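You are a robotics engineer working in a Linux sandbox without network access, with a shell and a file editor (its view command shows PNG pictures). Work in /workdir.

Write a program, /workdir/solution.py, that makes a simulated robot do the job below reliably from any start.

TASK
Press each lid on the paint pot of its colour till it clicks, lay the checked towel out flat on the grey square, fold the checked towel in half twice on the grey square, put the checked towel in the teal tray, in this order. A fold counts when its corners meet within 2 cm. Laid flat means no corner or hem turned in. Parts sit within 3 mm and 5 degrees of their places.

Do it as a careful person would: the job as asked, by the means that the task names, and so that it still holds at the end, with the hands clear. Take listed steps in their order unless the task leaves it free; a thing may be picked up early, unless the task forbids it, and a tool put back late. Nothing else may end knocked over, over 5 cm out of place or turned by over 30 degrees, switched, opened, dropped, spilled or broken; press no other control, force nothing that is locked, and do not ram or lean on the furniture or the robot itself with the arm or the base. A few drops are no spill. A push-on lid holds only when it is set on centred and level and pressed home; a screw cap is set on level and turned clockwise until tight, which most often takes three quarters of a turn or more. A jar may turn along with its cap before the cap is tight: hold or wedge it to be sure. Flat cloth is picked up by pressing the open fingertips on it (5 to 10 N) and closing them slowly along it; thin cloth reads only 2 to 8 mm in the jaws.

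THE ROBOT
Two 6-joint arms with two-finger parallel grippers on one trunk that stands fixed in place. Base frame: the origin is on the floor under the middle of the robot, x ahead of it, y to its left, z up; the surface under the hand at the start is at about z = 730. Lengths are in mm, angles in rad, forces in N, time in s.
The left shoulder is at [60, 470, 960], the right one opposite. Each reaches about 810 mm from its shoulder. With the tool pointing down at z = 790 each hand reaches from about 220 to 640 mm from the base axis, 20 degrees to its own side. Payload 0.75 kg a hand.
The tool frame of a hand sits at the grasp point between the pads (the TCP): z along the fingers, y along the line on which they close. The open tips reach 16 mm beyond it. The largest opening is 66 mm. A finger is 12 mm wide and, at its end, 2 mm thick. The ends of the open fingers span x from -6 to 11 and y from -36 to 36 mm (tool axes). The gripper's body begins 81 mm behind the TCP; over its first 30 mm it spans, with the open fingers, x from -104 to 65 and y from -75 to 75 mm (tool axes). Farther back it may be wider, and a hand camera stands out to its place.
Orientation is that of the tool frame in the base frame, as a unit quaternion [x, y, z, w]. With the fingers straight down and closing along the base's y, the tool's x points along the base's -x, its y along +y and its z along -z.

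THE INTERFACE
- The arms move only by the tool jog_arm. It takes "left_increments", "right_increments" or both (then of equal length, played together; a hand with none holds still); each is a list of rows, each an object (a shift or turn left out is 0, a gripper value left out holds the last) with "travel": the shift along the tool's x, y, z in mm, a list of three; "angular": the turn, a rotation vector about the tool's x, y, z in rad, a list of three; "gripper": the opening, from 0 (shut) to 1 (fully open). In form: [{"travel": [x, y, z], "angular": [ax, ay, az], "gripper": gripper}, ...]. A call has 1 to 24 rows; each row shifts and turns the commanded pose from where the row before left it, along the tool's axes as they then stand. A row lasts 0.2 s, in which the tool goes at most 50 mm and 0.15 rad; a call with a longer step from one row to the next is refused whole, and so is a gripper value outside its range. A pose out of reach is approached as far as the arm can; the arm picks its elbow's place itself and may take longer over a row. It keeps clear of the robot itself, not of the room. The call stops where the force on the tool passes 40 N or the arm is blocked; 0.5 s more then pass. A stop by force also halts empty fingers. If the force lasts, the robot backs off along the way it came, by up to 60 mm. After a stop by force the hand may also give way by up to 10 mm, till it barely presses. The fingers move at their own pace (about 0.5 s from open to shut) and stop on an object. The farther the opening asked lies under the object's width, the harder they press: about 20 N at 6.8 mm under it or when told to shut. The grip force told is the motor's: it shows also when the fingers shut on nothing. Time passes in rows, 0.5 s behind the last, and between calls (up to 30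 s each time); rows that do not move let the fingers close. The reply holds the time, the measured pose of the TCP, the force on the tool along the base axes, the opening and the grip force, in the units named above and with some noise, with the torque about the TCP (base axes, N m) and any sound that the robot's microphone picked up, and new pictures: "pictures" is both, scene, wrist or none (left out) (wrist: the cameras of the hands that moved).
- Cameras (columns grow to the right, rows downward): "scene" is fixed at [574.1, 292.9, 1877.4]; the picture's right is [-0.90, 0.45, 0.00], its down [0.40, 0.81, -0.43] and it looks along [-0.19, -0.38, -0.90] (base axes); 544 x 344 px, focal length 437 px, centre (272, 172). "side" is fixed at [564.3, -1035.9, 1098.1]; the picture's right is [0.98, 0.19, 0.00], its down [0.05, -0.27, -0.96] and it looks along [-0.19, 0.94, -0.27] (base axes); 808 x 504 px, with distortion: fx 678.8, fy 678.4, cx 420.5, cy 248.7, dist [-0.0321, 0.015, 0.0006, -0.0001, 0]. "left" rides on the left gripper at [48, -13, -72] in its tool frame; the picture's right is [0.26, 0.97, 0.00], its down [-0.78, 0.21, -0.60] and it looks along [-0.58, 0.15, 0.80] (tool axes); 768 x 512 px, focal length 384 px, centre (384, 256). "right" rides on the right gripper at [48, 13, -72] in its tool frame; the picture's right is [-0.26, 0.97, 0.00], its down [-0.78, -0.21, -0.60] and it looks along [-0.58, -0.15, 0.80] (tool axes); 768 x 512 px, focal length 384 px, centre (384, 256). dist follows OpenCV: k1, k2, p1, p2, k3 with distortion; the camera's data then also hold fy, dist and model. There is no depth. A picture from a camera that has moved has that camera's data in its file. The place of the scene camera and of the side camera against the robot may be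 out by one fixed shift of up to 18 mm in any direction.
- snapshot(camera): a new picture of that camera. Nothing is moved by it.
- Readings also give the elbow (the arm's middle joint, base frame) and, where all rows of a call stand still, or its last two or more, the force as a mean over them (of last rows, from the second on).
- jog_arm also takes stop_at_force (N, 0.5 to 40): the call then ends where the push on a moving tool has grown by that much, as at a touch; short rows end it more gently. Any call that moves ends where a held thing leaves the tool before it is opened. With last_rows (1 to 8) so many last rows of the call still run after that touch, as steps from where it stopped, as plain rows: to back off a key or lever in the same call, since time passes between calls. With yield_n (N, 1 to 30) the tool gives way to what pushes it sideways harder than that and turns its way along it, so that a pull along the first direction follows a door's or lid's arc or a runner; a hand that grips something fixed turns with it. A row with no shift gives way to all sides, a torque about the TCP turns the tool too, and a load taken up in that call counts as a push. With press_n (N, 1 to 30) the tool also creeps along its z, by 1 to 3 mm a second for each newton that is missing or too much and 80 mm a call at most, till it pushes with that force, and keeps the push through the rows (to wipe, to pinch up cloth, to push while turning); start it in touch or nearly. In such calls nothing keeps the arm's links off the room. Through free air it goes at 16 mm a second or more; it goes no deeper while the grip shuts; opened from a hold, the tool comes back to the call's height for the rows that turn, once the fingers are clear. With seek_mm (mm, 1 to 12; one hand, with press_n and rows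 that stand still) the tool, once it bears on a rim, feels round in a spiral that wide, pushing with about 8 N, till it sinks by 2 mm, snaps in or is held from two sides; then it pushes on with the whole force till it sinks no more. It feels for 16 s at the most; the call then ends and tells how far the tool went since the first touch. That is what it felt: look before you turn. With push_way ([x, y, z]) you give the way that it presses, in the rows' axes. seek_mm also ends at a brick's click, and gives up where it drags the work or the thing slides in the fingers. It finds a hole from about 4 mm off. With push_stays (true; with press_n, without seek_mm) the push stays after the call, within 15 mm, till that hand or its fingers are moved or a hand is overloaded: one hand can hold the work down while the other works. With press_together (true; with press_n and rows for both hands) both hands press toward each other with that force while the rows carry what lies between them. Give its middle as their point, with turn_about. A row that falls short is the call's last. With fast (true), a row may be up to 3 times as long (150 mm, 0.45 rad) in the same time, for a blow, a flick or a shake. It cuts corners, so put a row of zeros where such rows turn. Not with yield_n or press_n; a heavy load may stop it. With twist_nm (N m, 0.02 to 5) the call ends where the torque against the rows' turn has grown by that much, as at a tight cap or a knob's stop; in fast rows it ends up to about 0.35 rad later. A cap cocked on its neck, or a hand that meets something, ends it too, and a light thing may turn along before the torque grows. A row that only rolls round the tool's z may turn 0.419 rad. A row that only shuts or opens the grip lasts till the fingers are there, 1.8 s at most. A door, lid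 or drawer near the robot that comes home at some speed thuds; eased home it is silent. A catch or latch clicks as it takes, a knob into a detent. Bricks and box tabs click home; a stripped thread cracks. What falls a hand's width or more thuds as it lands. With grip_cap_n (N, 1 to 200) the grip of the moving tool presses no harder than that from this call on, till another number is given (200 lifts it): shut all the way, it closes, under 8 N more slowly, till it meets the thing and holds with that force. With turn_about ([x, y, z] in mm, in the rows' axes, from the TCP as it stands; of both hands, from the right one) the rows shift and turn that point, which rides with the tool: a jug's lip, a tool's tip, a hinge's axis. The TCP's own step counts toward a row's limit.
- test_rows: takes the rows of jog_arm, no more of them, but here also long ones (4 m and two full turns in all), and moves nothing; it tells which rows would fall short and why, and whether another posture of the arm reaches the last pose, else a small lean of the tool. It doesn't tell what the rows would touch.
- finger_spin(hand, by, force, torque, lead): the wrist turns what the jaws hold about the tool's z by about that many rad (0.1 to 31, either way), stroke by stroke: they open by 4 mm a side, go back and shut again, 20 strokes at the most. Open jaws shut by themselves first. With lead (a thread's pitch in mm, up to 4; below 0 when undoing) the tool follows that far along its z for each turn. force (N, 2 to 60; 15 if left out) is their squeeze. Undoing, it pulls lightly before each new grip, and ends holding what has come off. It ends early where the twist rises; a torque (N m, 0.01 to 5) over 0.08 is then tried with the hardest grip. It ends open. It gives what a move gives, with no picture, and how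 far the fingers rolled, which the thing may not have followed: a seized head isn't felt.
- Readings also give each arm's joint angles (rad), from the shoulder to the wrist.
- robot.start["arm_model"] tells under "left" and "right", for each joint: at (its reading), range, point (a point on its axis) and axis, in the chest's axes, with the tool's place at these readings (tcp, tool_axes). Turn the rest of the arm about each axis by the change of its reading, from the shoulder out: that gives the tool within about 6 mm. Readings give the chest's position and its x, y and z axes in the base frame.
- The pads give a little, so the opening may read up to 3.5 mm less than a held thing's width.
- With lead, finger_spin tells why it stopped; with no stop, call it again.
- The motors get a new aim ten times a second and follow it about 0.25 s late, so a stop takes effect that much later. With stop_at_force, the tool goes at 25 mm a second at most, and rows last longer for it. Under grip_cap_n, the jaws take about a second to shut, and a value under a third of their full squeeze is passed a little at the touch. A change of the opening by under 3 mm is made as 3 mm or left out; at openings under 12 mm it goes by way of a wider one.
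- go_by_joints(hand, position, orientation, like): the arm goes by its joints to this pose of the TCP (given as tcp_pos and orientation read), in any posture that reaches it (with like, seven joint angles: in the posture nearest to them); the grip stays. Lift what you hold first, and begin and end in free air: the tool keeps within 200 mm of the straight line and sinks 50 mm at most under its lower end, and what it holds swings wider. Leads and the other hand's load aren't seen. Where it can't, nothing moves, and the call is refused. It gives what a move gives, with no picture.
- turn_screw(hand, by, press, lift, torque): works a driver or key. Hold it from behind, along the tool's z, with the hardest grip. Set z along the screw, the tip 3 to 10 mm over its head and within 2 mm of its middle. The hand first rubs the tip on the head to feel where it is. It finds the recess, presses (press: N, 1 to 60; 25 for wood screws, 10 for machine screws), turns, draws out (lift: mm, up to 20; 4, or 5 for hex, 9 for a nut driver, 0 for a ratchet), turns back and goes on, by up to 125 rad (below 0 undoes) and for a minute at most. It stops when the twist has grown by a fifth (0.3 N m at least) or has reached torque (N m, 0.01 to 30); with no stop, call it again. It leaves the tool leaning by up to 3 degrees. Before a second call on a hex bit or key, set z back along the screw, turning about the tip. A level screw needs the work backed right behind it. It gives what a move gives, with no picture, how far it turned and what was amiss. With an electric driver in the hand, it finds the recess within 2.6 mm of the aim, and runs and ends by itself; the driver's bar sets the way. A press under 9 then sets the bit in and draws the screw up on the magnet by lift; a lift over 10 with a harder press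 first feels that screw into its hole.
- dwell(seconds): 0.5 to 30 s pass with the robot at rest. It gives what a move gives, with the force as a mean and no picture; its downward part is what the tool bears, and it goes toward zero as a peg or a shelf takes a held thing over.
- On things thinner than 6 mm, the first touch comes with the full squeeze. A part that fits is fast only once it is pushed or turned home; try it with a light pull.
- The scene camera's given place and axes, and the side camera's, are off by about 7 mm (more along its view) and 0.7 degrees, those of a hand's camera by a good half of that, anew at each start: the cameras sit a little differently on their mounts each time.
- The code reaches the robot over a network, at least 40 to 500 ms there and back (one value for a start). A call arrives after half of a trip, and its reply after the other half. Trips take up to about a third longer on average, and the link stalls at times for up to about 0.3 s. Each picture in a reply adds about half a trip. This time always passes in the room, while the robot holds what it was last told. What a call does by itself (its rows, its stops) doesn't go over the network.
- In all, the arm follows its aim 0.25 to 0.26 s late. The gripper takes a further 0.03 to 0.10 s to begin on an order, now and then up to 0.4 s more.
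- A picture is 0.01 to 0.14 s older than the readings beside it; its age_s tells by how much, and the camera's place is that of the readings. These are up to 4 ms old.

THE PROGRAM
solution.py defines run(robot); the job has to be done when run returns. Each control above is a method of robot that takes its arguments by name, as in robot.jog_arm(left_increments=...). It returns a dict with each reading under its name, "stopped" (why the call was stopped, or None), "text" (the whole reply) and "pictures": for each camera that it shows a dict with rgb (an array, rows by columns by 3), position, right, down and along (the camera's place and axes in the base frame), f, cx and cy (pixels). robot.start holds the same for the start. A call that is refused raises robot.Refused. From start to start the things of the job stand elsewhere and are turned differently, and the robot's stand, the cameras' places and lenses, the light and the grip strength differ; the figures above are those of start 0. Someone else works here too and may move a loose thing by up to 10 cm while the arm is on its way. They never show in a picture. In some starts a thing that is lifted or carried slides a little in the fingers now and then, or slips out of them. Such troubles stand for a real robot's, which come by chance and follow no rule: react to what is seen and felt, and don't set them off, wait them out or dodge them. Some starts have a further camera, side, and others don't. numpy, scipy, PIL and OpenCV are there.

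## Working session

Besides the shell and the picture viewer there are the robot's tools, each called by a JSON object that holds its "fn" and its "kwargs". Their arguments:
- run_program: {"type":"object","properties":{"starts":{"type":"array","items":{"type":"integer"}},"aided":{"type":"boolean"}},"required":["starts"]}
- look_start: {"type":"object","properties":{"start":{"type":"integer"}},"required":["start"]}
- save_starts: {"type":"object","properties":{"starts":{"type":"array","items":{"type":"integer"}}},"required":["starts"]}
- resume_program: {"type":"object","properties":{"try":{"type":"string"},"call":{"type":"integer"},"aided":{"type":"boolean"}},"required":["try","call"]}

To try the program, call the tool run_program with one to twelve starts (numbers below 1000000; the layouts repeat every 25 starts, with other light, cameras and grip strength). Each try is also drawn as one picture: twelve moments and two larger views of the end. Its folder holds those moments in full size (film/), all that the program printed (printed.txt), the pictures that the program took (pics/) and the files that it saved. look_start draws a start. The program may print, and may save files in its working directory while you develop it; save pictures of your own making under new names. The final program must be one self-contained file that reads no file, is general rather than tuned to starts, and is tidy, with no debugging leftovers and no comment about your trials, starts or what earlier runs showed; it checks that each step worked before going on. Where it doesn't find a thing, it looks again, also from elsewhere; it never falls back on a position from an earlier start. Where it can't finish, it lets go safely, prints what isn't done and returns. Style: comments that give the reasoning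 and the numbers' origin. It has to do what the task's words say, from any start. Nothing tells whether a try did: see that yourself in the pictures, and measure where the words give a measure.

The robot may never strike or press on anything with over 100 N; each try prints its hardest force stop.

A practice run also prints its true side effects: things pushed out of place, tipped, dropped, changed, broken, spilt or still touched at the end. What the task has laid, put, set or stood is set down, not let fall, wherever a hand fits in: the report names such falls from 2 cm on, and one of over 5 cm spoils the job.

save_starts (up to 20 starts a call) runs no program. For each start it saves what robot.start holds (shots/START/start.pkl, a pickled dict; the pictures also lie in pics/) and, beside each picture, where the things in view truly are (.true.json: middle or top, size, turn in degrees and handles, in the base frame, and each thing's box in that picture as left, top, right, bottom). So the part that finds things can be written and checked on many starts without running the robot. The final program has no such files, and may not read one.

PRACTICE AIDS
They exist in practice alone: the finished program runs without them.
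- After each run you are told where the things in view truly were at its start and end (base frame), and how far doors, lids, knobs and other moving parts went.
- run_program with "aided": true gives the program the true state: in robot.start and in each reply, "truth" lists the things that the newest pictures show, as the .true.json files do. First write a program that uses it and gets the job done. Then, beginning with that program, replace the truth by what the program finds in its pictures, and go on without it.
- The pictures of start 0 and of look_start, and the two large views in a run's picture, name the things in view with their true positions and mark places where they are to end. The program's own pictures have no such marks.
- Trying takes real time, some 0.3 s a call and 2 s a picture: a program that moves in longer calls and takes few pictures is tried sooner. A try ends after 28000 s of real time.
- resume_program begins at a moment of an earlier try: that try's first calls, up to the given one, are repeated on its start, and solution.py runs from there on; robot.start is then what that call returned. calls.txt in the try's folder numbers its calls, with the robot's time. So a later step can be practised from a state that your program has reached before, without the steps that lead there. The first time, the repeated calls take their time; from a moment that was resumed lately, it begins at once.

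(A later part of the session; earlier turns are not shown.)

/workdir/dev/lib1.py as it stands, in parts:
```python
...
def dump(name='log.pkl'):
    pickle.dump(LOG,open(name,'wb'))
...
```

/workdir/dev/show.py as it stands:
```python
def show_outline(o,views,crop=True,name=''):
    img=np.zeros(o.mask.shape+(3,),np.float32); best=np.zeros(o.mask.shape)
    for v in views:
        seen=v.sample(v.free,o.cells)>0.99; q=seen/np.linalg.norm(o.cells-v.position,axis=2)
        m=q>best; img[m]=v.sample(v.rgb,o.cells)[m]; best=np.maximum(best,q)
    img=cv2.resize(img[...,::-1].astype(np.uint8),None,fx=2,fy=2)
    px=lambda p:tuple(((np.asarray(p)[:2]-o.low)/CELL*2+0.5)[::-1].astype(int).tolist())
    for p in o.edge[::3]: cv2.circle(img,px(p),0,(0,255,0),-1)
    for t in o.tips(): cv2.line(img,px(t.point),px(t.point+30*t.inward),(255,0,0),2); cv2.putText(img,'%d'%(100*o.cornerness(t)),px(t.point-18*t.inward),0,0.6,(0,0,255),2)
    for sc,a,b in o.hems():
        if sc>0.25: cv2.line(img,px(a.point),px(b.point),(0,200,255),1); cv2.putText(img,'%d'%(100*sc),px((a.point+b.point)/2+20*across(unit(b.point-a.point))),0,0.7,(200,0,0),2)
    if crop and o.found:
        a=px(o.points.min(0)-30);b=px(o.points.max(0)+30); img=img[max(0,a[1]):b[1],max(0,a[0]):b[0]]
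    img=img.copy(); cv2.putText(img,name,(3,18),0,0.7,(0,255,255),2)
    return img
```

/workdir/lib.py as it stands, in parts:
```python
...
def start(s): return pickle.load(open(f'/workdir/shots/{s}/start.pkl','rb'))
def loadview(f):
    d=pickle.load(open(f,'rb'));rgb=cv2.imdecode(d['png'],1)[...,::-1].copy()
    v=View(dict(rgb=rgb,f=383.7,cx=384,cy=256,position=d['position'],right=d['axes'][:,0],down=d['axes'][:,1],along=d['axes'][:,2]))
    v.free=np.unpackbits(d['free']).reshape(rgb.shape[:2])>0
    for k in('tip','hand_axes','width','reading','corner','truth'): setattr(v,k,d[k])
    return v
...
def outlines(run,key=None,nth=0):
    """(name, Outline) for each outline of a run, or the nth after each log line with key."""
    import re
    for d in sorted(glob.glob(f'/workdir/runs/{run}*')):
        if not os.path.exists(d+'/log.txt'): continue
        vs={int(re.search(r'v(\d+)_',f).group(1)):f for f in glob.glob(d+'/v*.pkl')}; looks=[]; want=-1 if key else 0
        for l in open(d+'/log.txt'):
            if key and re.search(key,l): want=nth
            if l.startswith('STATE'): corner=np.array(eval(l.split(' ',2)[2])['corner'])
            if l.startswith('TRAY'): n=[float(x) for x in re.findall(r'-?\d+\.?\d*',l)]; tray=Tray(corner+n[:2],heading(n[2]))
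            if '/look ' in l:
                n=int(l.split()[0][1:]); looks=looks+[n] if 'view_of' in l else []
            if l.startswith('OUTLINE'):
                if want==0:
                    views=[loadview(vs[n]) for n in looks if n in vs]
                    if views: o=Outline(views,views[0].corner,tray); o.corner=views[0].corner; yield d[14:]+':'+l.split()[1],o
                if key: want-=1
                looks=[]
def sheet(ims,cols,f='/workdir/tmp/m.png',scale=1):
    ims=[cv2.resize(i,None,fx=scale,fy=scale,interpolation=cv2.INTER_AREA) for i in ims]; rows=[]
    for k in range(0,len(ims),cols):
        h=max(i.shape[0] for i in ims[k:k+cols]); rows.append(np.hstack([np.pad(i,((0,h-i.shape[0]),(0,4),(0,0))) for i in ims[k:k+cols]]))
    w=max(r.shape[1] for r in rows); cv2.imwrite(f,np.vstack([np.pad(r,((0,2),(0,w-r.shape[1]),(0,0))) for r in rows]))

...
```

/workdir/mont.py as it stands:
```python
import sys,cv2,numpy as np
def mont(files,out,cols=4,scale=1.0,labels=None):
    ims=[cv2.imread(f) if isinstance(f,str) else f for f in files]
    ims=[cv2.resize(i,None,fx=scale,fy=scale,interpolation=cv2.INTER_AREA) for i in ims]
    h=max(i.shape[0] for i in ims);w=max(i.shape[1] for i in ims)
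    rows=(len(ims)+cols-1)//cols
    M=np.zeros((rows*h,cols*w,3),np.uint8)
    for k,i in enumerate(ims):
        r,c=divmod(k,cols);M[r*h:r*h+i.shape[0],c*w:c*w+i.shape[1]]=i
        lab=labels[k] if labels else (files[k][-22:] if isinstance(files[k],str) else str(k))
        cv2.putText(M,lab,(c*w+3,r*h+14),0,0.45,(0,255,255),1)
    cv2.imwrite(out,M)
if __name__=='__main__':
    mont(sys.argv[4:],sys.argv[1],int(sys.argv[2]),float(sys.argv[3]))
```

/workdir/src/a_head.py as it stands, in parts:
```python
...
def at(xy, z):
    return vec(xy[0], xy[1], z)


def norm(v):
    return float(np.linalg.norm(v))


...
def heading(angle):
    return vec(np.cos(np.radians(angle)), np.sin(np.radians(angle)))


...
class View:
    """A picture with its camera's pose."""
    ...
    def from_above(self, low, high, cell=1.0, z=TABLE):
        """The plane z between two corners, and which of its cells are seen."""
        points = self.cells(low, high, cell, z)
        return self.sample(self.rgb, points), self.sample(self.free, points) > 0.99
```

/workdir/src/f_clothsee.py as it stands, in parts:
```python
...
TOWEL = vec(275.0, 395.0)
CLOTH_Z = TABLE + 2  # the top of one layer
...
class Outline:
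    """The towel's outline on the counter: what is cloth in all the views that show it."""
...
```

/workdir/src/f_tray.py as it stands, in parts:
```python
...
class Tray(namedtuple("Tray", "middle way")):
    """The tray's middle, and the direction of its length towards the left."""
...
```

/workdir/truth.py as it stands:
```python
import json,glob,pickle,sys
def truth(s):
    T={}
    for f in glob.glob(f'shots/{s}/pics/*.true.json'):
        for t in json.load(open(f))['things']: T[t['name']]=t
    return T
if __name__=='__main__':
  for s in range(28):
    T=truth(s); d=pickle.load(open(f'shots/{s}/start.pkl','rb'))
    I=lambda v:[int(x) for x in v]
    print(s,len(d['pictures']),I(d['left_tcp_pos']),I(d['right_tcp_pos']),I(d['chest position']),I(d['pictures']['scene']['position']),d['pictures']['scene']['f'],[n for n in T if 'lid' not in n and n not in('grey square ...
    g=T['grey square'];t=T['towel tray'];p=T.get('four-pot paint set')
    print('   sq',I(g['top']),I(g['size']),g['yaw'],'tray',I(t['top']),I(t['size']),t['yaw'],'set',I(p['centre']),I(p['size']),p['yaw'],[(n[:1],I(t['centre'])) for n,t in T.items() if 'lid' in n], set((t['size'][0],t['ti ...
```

View /workdir/tmp/m.png

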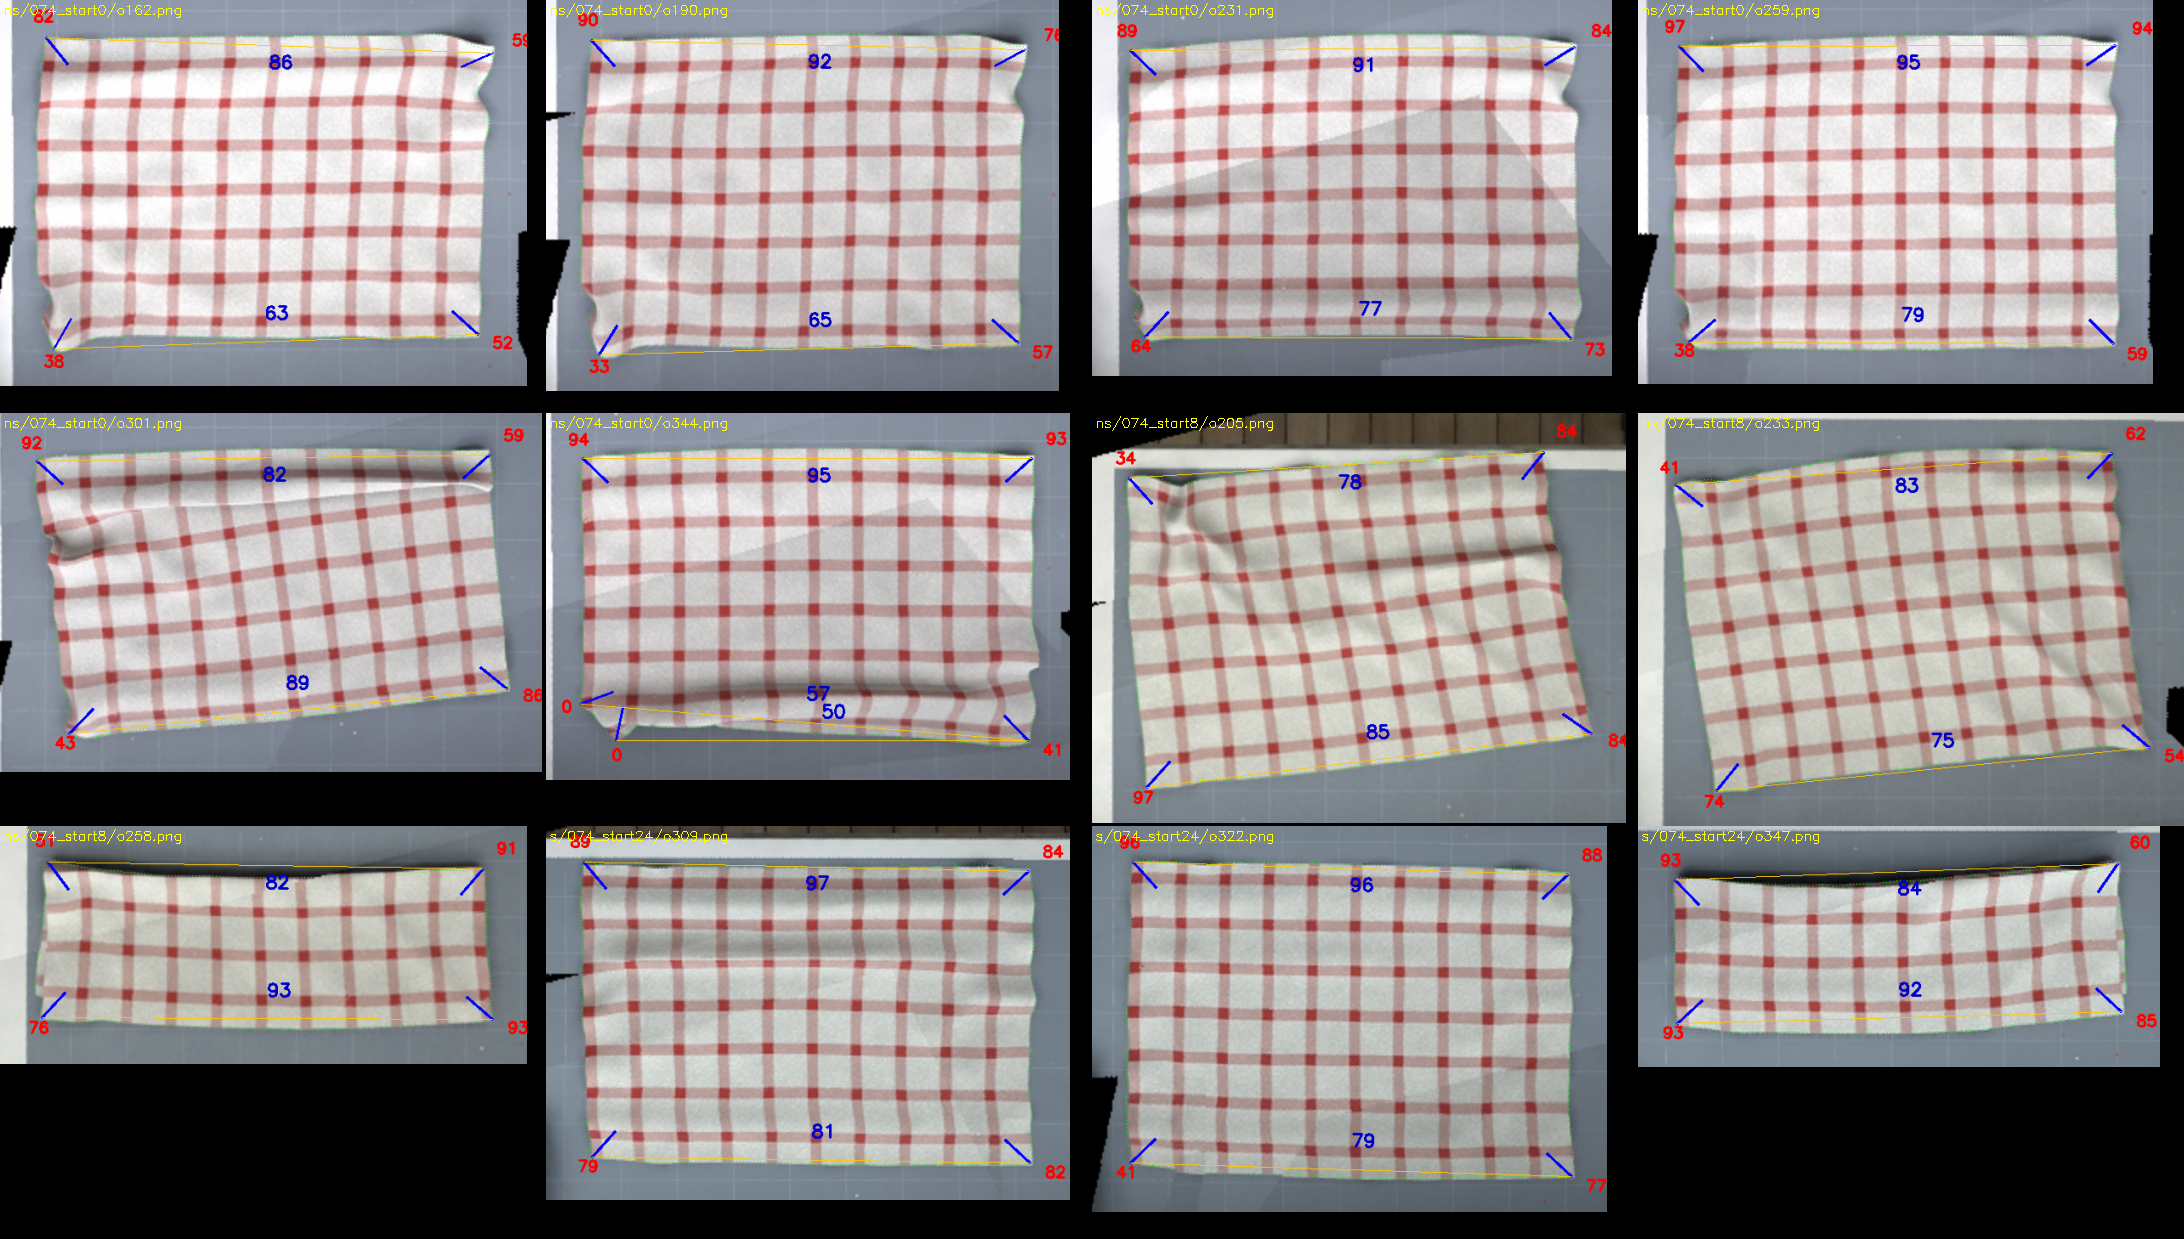

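```bash
cd /workdir; cat > tmp/ears_tab.py <<'EOF'
import glob,re,numpy as np,sys
sys.path.insert(0,'/workdir')
from mont import mont
fs=[];ls=[]
for d in sorted(glob.glob('runs/074_start*')):
    L=open(d+'/log.txt').read().split('\n'); w={}; gap=None; dep={}; want=None
    corner=None
    for i,l in enumerate(L):
        if l.startswith('STATE'): corner=np.array(eval(l.split(' ',2)[2])['corner'])
        if l.startswith('TIP'): lastdep=l.split()[-1]
        if l.startswith('PINCH'): w[l.split()[1]]=(l.split()[-2],l.split('twist')[1].split()[0],lastdep)
        if l.startswith('TAUT') and 'show_ears' in L[i-1]: gap=l.split()[1]
        if 'show_ears/carry' in l or 'show_ears/smooth' in l:
            m=re.search(r'\[(.*?)\]',l)
            if m and 'carry' in l: w['p'+l.split()[2]]=np.array(m.group(1).split(),float)[:2]-corner
        if 'TOWEL step0' in l and gap:
            C=np.array(eval(re.search(r'\[\[.*?\]\]',l).group(0)))
            dr=np.linalg.norm(C[:,:2]-w['pr'],axis=1); dl=np.linalg.norm(C[:,:2]-w['pl'],axis=1)
            want='%s %s gap %s L%s R%s'%(d[9:].replace('start','s'),l.split()[0],gap,w['left'][0],w['right'][0])
            print(want,w['left'][1:],w['right'][1:],'| R',dr.argmin(),int(dr.min()),'L',dl.argmin(),int(dl.min()),'open',l.split(']]')[1].split()[0],'end',w['pr'].astype(int)); gap=None
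        if l.startswith('HEMS') and want: fs.append(f'{d}/o{last:03d}.png'); ls.append(want); want=None
        if l.startswith('OUTLINE'): last=int(l.split()[1])
mont(fs,'tmp/m.png',7,0.42,ls)
EOF
python3 tmp/ears_tab.py
```

```text
s0 #116 gap 430 L2.4 R2.4 ('15', '43') ('30', '42') | R 1 41 L 3 30 open 0.55 end [317  50]
s1 #92 gap 368 L2.5 R2.0 ('0', '43') ('0', '43') | R 1 26 L 2 57 open 0.44 end [262  50]
s1 #142 gap 430 L2.7 R4.0 ('0', '43') ('0', '43') | R 2 57 L 0 20 open 0.46 end [262  46]
s1 #330 gap 345 L2.5 R4.0 ('0', '43') ('15', '43') | R 3 40 L 0 52 open 0.34 end [263  51]
s1 #401 gap 437 L2.5 R3.0 ('0', '43') ('0', '43') | R 2 44 L 0 23 open 0.58 end [259  45]
s12 #87 gap 365 L1.8 R12.9 ('0', '42') ('15', '43') | R 0 203 L 2 14 open 0.18 end [-32  40]
s12 #229 gap 403 L2.1 R3.4 ('0', '42') ('-45', '42') | R 2 60 L 0 84 open 0.48 end [223  41]
s12 #313 gap 436 L2.9 R2.7 ('0', '47') ('0', '43') | R 0 37 L 2 56 open 0.43 end [224  42]
s12 #390 gap 411 L3.9 R3.8 ('-15', '59') ('30', '45') | R 2 84 L 0 18 open 0.42 end [204  45]
s17 #112 gap 444 L2.4 R2.4 ('0', '43') ('0', '43') | R 2 51 L 0 43 open 0.56 end [257  22]
s17 #413 gap 343 L3.1 R2.0 ('0', '43') ('45', '43') | R 1 57 L 3 12 open 0.52 end [257  26]
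s19 #96 gap 384 L2.0 R4.9 ('0', '50') ('30', '45') | R 1 39 L 3 59 open 0.56 end [209  45]
s19 #173 gap 420 L3.2 R3.6 ('0', '43') ('-15', '59') | R 0 66 L 2 25 open 0.42 end [218  46]
s19 #289 gap 403 L2.0 R2.5 ('-15', '43') ('-30', '43') | R 3 59 L 1 17 open 0.59 end [219  46]
s2 #87 gap 441 L2.4 R4.2 ('0', '43') ('0', '43') | R 0 12 L 2 59 open 0.53 end [215  47]
s2 #200 gap 349 L3.3 R3.1 ('0', '42') ('-60', '42') | R 2 23 L 1 80 open 0.38 end [213  46]
s2 #250 gap 378 L3.3 R2.6 ('-15', '43') ('15', '42') | R 0 18 L 2 53 open 0.46 end [214  46]
s2 #346 gap 432 L2.4 R2.4 ('0', '43') ('0', '43') | R 3 49 L 1 53 open 0.59 end [214  48]
s2 #397 gap 409 L2.6 R4.4 ('0', '43') ('0', '47') | R 2 56 L 0 29 open 0.54 end [212  45]
s23 #93 gap 391 L3.2 R3.5 ('0', '49') ('0', '70') | R 0 64 L 2 45 open 0.39 end [167  -8]
s23 #152 gap 430 L2.5 R2.8 ('0', '50') ('-15', '43') | R 1 44 L 3 40 open 0.44 end [168  -5]
s23 #194 gap 368 L2.5 R2.0 ('0', '43') ('0', '62') | R 2 73 L 0 56 open 0.52 end [170  -8]
s23 #244 gap 396 L3.0 R10.0 ('0', '44') ('0', '68') | R 0 66 L 2 25 open 0.38 end [168  -8]
s23 #391 gap 432 L2.5 R2.5 ('0', '43') ('0', '43') | R 2 60 L 0 16 open 0.51 end [169  -8]
s24 #161 gap 418 L2.2 R2.7 ('0', '49') ('-30', '43') | R 1 52 L 3 16 open 0.57 end [189  45]
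s7 #93 gap 360 L3.6 R2.9 ('0', '43') ('0', '42') | R 0 51 L 2 56 open 0.46 end [208  47]
s7 #145 gap 444 L2.4 R2.6 ('0', '42') ('0', '43') | R 1 48 L 3 45 open 0.56 end [208  45]
s7 #217 gap 373 L3.6 R4.1 ('0', '43') ('-105', '45') | R 3 60 L 1 28 open 0.34 end [211  50]
s7 #316 gap 373 L3.1 R2.4 ('0', '53') ('-60', '53') | R 3 50 L 1 24 open 0.54 end [208  45]
s7 #416 gap 389 L2.7 R2.4 ('0', '43') ('0', '43') | R 3 43 L 1 9 open 0.52 end [208  48]
s8 #99 gap 444 L2.4 R2.0 ('0', '49') ('0', '43') | R 1 67 L 3 30 open 0.54 end [257  35]
s8 #158 gap 414 L2.4 R4.0 ('0', '43') ('-45', '47') | R 2 73 L 0 26 open 0.53 end [259  34]
```

View /workdir/tmp/m.png

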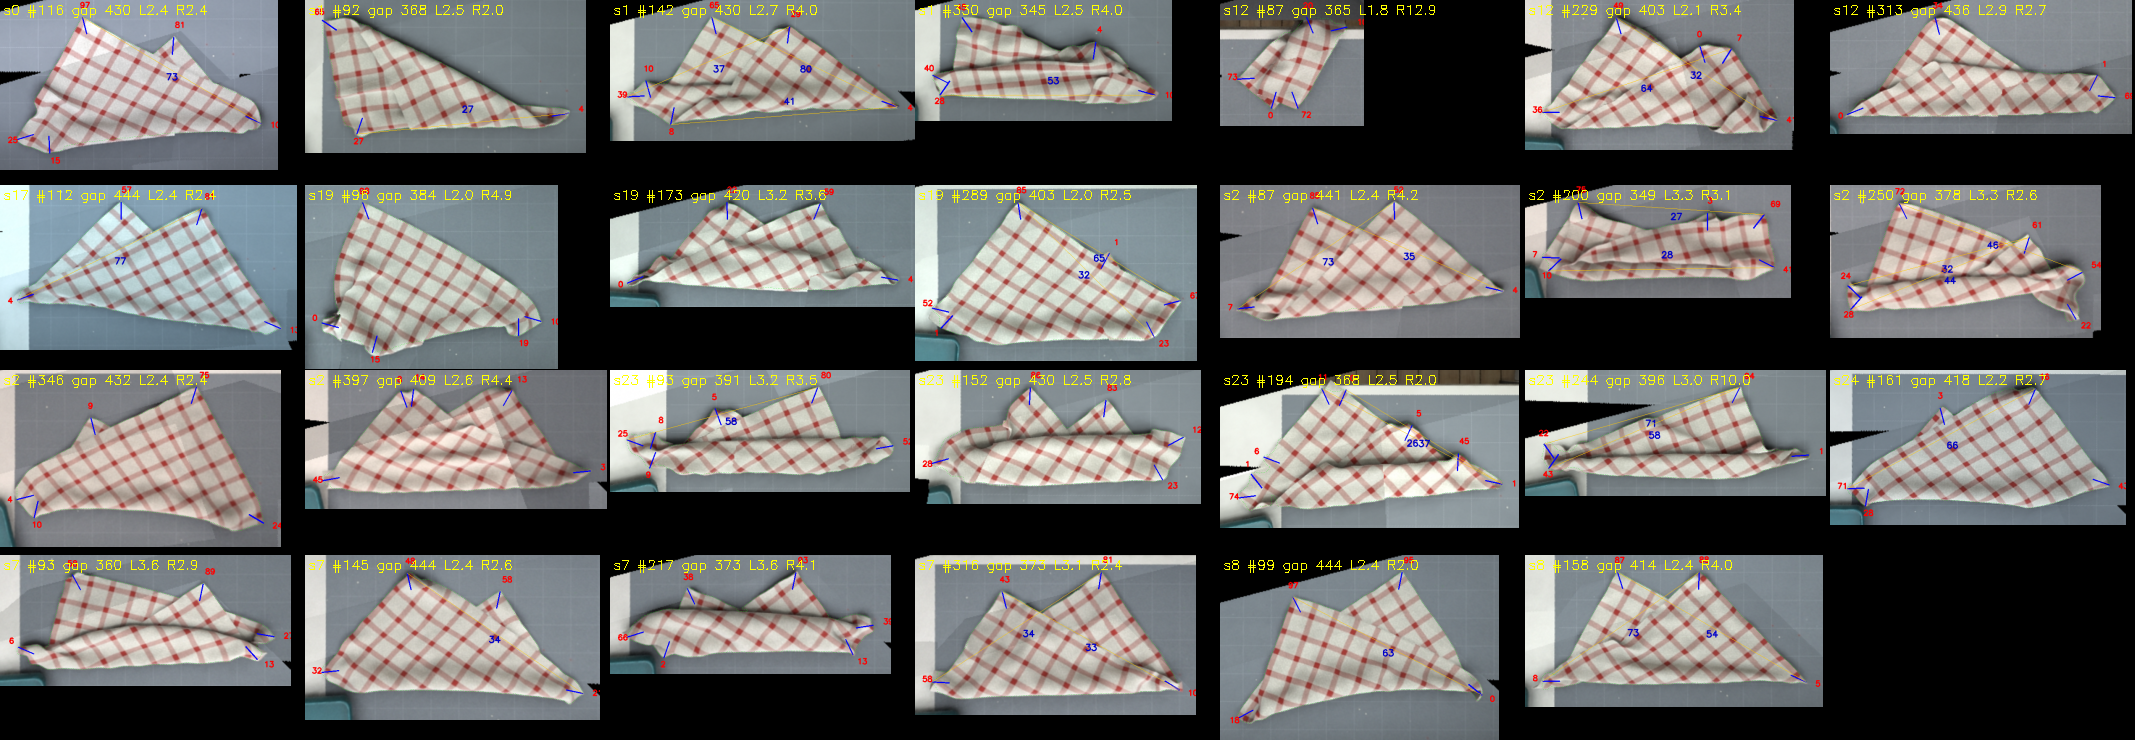

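```bash
cd /workdir; ls runs/074_start2/pics | head -30 | tr '\n' ' '; ls runs/074_start2/pics | wc -l; cat runs/074_start2/pics/$(ls runs/074_start2/pics | grep scene.json | head -1); python3 - <<'EOF'
import pickle,numpy as np
np.set_printoptions(precision=2,suppress=True)
for s in range(28):
    d=pickle.load(open(f'/workdir/shots/{s}/start.pkl','rb')); p=d['pictures']['scene']
    print(s,np.array(p['position']).round(),np.array(p['along']),p['f'],p['rgb'].shape,'side' in d['pictures'])
EOF
```

```text
000_left.json 000_left.png 000_right.json 000_right.png 000_scene.json 000_scene.png 000_side.json 000_side.png 002_left.json 002_left.png 005_left.json 005_left.png 008_left.json 008_left.png 011_left.json 011_left.png 013_left.json 013_left.png 016_right.json 016_right.png 018_right.json 018_right.png 021_right.json 021_right.png 023_right.json 023_right.png 026_right.json 026_right.png 029_scene.json 029_scene.png 180
{"position": [436.6, -141.1, 1968.1], "right": [0.2487, 0.9686, 0.0], "down": [0.9662, -0.2481, -0.0698], "along": [-0.0676, 0.0174, -0.9976], "f": 472.6, "cx": 272.0, "cy": 172.0, "age_s": 0.111}0 [ 574.  293. 1877.] [-0.19 -0.38 -0.9 ] 437.3 (344, 544, 3) True
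1 [ 489.  233. 1914.] [-0.12 -0.3  -0.95] 396.6 (344, 544, 3) True
2 [ 437. -141. 1968.] [-0.07  0.02 -1.  ] 472.6 (344, 544, 3) True
3 [ 560.  112. 1973.] [-0.23 -0.12 -0.96] 472.6 (344, 544, 3) True
4 [ 693.  174. 1912.] [-0.34 -0.23 -0.91] 472.6 (344, 544, 3) True
5 [ 449.  105. 1960.] [-0.08 -0.2  -0.98] 375.6 (344, 544, 3) True
6 [ 531.  -31. 1946.] [-0.17 -0.07 -0.98] 472.6 (344, 544, 3) True
7 [ 696.  244. 1888.] [-0.35 -0.28 -0.89] 468.4 (344, 544, 3) True
8 [ 707. -198. 1923.] [-0.25  0.06 -0.97] 472.6 (344, 544, 3) True
9 [ 639.  258. 1884.] [-0.29 -0.28 -0.92] 472.6 (344, 544, 3) True
10 [ 544.   76. 1962.] [-0.18 -0.11 -0.98] 472.6 (344, 544, 3) True
11 [ 341.   42. 1956.] [ 0.08 -0.04 -1.  ] 390.3 (344, 544, 3) True
12 [ 573. -136. 1940.] [-0.17  0.05 -0.98] 472.6 (344, 544, 3) True
13 [ 475.   25. 1965.] [-0.1  -0.1  -0.99] 447.0 (344, 544, 3) True
14 [ 432. -111. 1965.] [-0.03  0.07 -1.  ] 299.8 (344, 544, 3) True
15 [ 186.  -21. 1955.] [ 0.16 -0.05 -0.98] 407.7 (344, 544, 3) True
16 [  46.   -4. 1903.] [ 0.33 -0.04 -0.94] 472.6 (344, 544, 3) True
17 [ 123.   24. 1888.] [ 0.32 -0.05 -0.94] 471.9 (344, 544, 3) True
18 [  63.  124. 1876.] [ 0.39 -0.15 -0.91] 472.6 (344, 544, 3) True
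19 [ 580.  371. 1914.] [-0.23 -0.31 -0.92] 462.4 (344, 544, 3) True
20 [ 608.  213. 1924.] [-0.28 -0.24 -0.93] 472.6 (344, 544, 3) True
21 [ 576.  110. 1968.] [-0.21 -0.19 -0.96] 412.0 (344, 544, 3) True
22 [ 116.  143. 1914.] [ 0.29 -0.12 -0.95] 472.6 (344, 544, 3) True
23 [ 749.  255. 1926.] [-0.33 -0.22 -0.92] 462.5 (344, 544, 3) True
24 [ 247.  -36. 1953.] [ 0.14 -0.07 -0.99] 385.2 (344, 544, 3) True
25 [ 592.  166. 1908.] [-0.2  -0.28 -0.94] 470.5 (344, 544, 3) True
26 [ 607.   46. 1926.] [-0.28 -0.13 -0.95] 472.6 (344, 544, 3) True
27 [ 628.  264. 1903.] [-0.27 -0.31 -0.91] 461.2 (344, 544, 3) True
```

```bash
cd /workdir; cat > tmp/sc1.py <<'EOF'
import sys; sys.path.insert(0,'/workdir')
from lib import *
import re,json
out=[]
for d in sorted(glob.glob('runs/074_start*'))+sorted(glob.glob('runs/070_start*')):
    L=open(d+'/log.txt').read().split('\n'); w={}; gap=None
    scenes=sorted(glob.glob(d+'/pics/*_scene.png')); nums=[int(os.path.basename(f)[:3]) for f in scenes]
    for i,l in enumerate(L):
        if l.startswith('STATE'): st=eval(l.split(' ',2)[2]); corner=np.array(st['corner'])
        if l.startswith('TAUT') and 'show_ears' in L[i-1]: gap=l.split()[1]
        if 'show_ears/carry' in l:
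            w[l.split()[2]]=np.array(re.search(r'\[(.*?)\]',l).group(1).split(),float)[:2]
        if 'TOWEL step0' in l and gap:
            n=int(l.split()[0][1:]); k=min([j for j in range(len(nums)) if nums[j]>=n],default=None); gap=None
            if k is None: continue
            p=json.load(open(scenes[k][:-3]+'json')); p['rgb']=cv2.imread(scenes[k])[...,::-1].copy()
            v=View(p); v.position+=at(corner-st['scene'],0)
            out.append((d[5:].replace('_start','s')+':%d'%n,v,w['r'],w['l'],corner))
pickle.dump([(n,v.__dict__,r,l,c) for n,v,r,l,c in out],open('tmp/sc.pkl','wb'))
ims=[]
for n,v,r,l,c in out[:32]:
    rgb,_=v.from_above(r+(-260,-50),r+(60,480),2.0,CLOTH_Z); im=rgb[...,::-1].astype(np.uint8).copy(); cv2.putText(im,n+' f%d'%v.f,(2,12),0,0.45,(0,255,255),1); ims.append(im)
sheet(ims,7); print(len(out))
EOF
python3 tmp/sc1.py
```

```text
64
```

View /workdir/tmp/m.png

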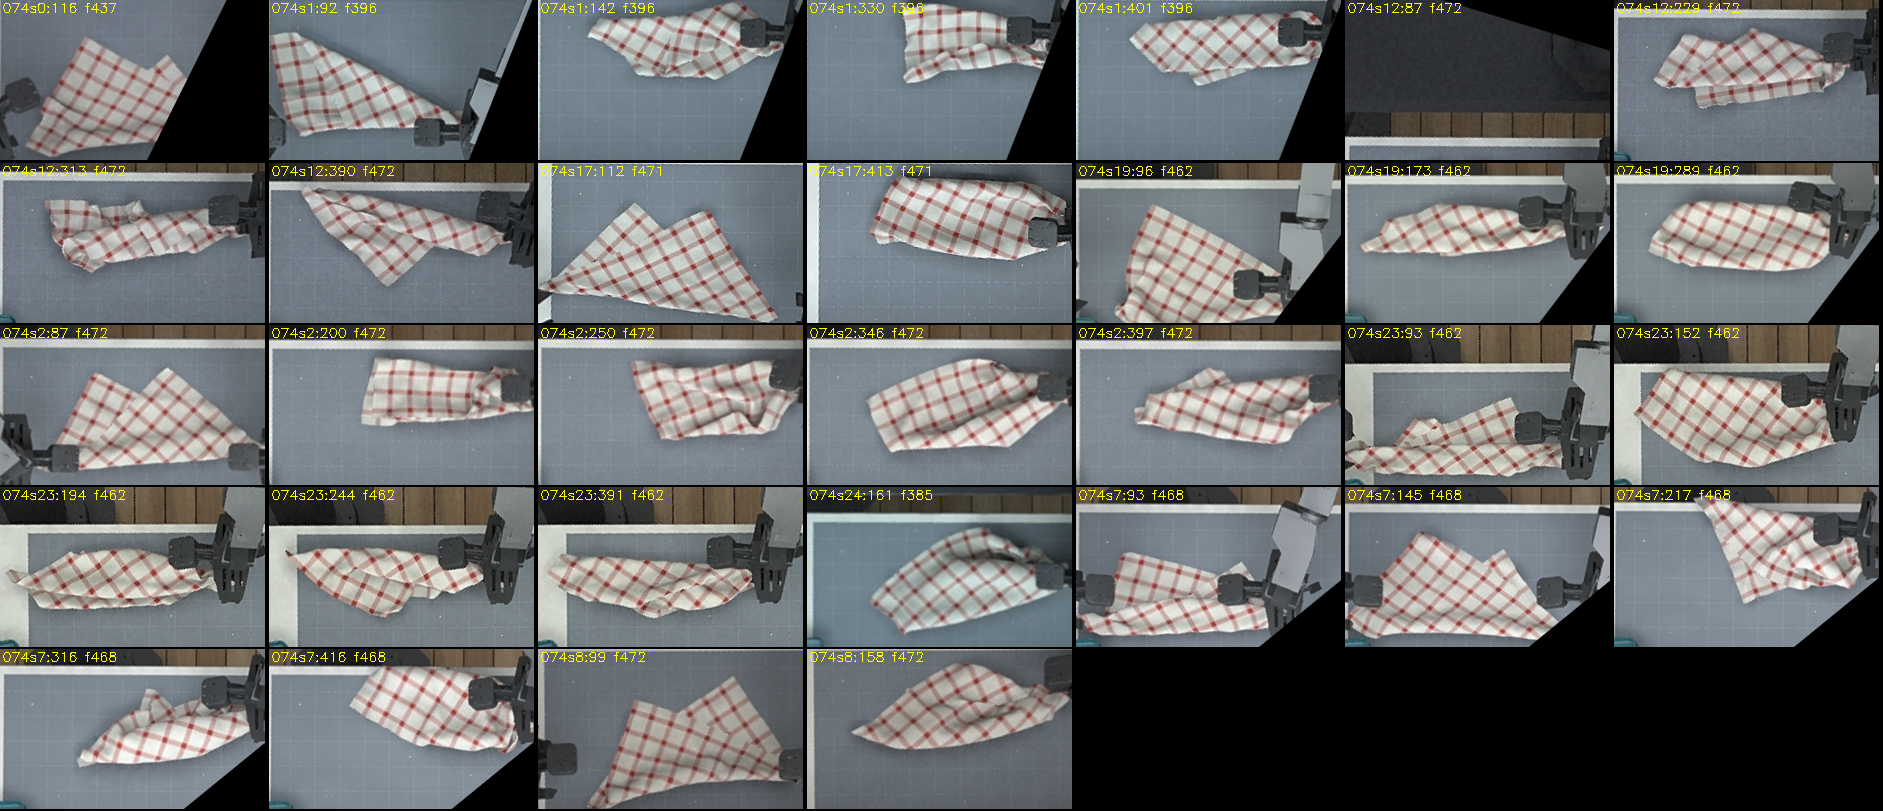

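```bash
cd /workdir; cp -r src src_old3; cat > tmp/cache74.py <<'EOF'
import sys; sys.path.insert(0,'/workdir')
from lib import *
import re
# cache of merged top views for all outlines at HEMS lines and SHAPE lines, with truth
out={}
for run in ('074',):
  for d in sorted(glob.glob(f'/workdir/runs/{run}*')):
    vs={int(re.search(r'v(\d+)_',f).group(1)):f for f in glob.glob(d+'/v*.pkl')}; looks=[]; C=None; ctx=''
    for l in open(d+'/log.txt'):
        if l.startswith('STATE'): corner=np.array(eval(l.split(' ',2)[2])['corner'])
        if l.startswith('TRAY'): n=[float(x) for x in re.findall(r'-?\d+\.?\d*',l)]; tray=Tray(corner+n[:2],heading(n[2]))
        if ' TOWEL ' in l: C=np.array(eval(re.search(r'\[\[.*?\]\]',l).group(0)))+at(corner,0)
        if '/look ' in l:
            n=int(l.split()[0][1:]); looks=looks+[n] if 'view_of' in l else []
        if l.startswith('OUTLINE') and looks:
            out[d[14:].replace('_start','s')+':'+l.split()[1]]=dict(files=[vs[n] for n in looks if n in vs],corner=corner,tray=tuple(tray),C=C); looks=[]
pickle.dump(out,open('tmp/idx74.pkl','wb')); print(len(out))
EOF
python3 tmp/cache74.py; cat >> lib.py <<'EOF'

def load_outline(e):
    o=Outline([loadview(f) for f in e['files']],e['corner'],Tray(*e['tray'])); o.corner=e['corner']; o.C=e['C']; return o
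EOF
cat > tmp/pat.py <<'EOF'
import sys; sys.path.insert(0,'/workdir')
from lib import *
idx=pickle.load(open('tmp/idx74.pkl','rb')); ims=[]
for n in ('074s24:322','074s0:259','074s19:347','074s8:233'):
    e=idx[n]; v=loadview(e['files'][0]); C=e['C']
    rgb,seen=v.from_above(C[:,:2].min(0)-20,C[:,:2].max(0)+20,0.7,CLOTH_Z); ims.append(rgb[...,::-1].astype(np.uint8))
    r=np.log((rgb[...,0]+2)/(rgb[...,1]+2))[30:-30,30:-30]; print(n,len(e['files']),np.percentile(r[seen[30:-30,30:-30]],[10,30,50,65,75,85,93,97,99]).round(2).tolist())
sheet(ims,2)
EOF
python3 tmp/pat.py
```

```text
326
074s24:322 3 [-0.03, -0.03, 0.01, 0.11, 0.14, 0.15, 0.28, 0.83, 0.94]
074s0:259 2 [0.0, 0.01, 0.04, 0.14, 0.17, 0.18, 0.33, 0.83, 0.96]
074s19:347 3 [-0.05, -0.04, -0.01, 0.08, 0.12, 0.13, 0.23, 0.76, 0.92]
074s8:233 3 [-0.07, -0.01, 0.01, 0.1, 0.15, 0.17, 0.25, 0.73, 0.95]
```

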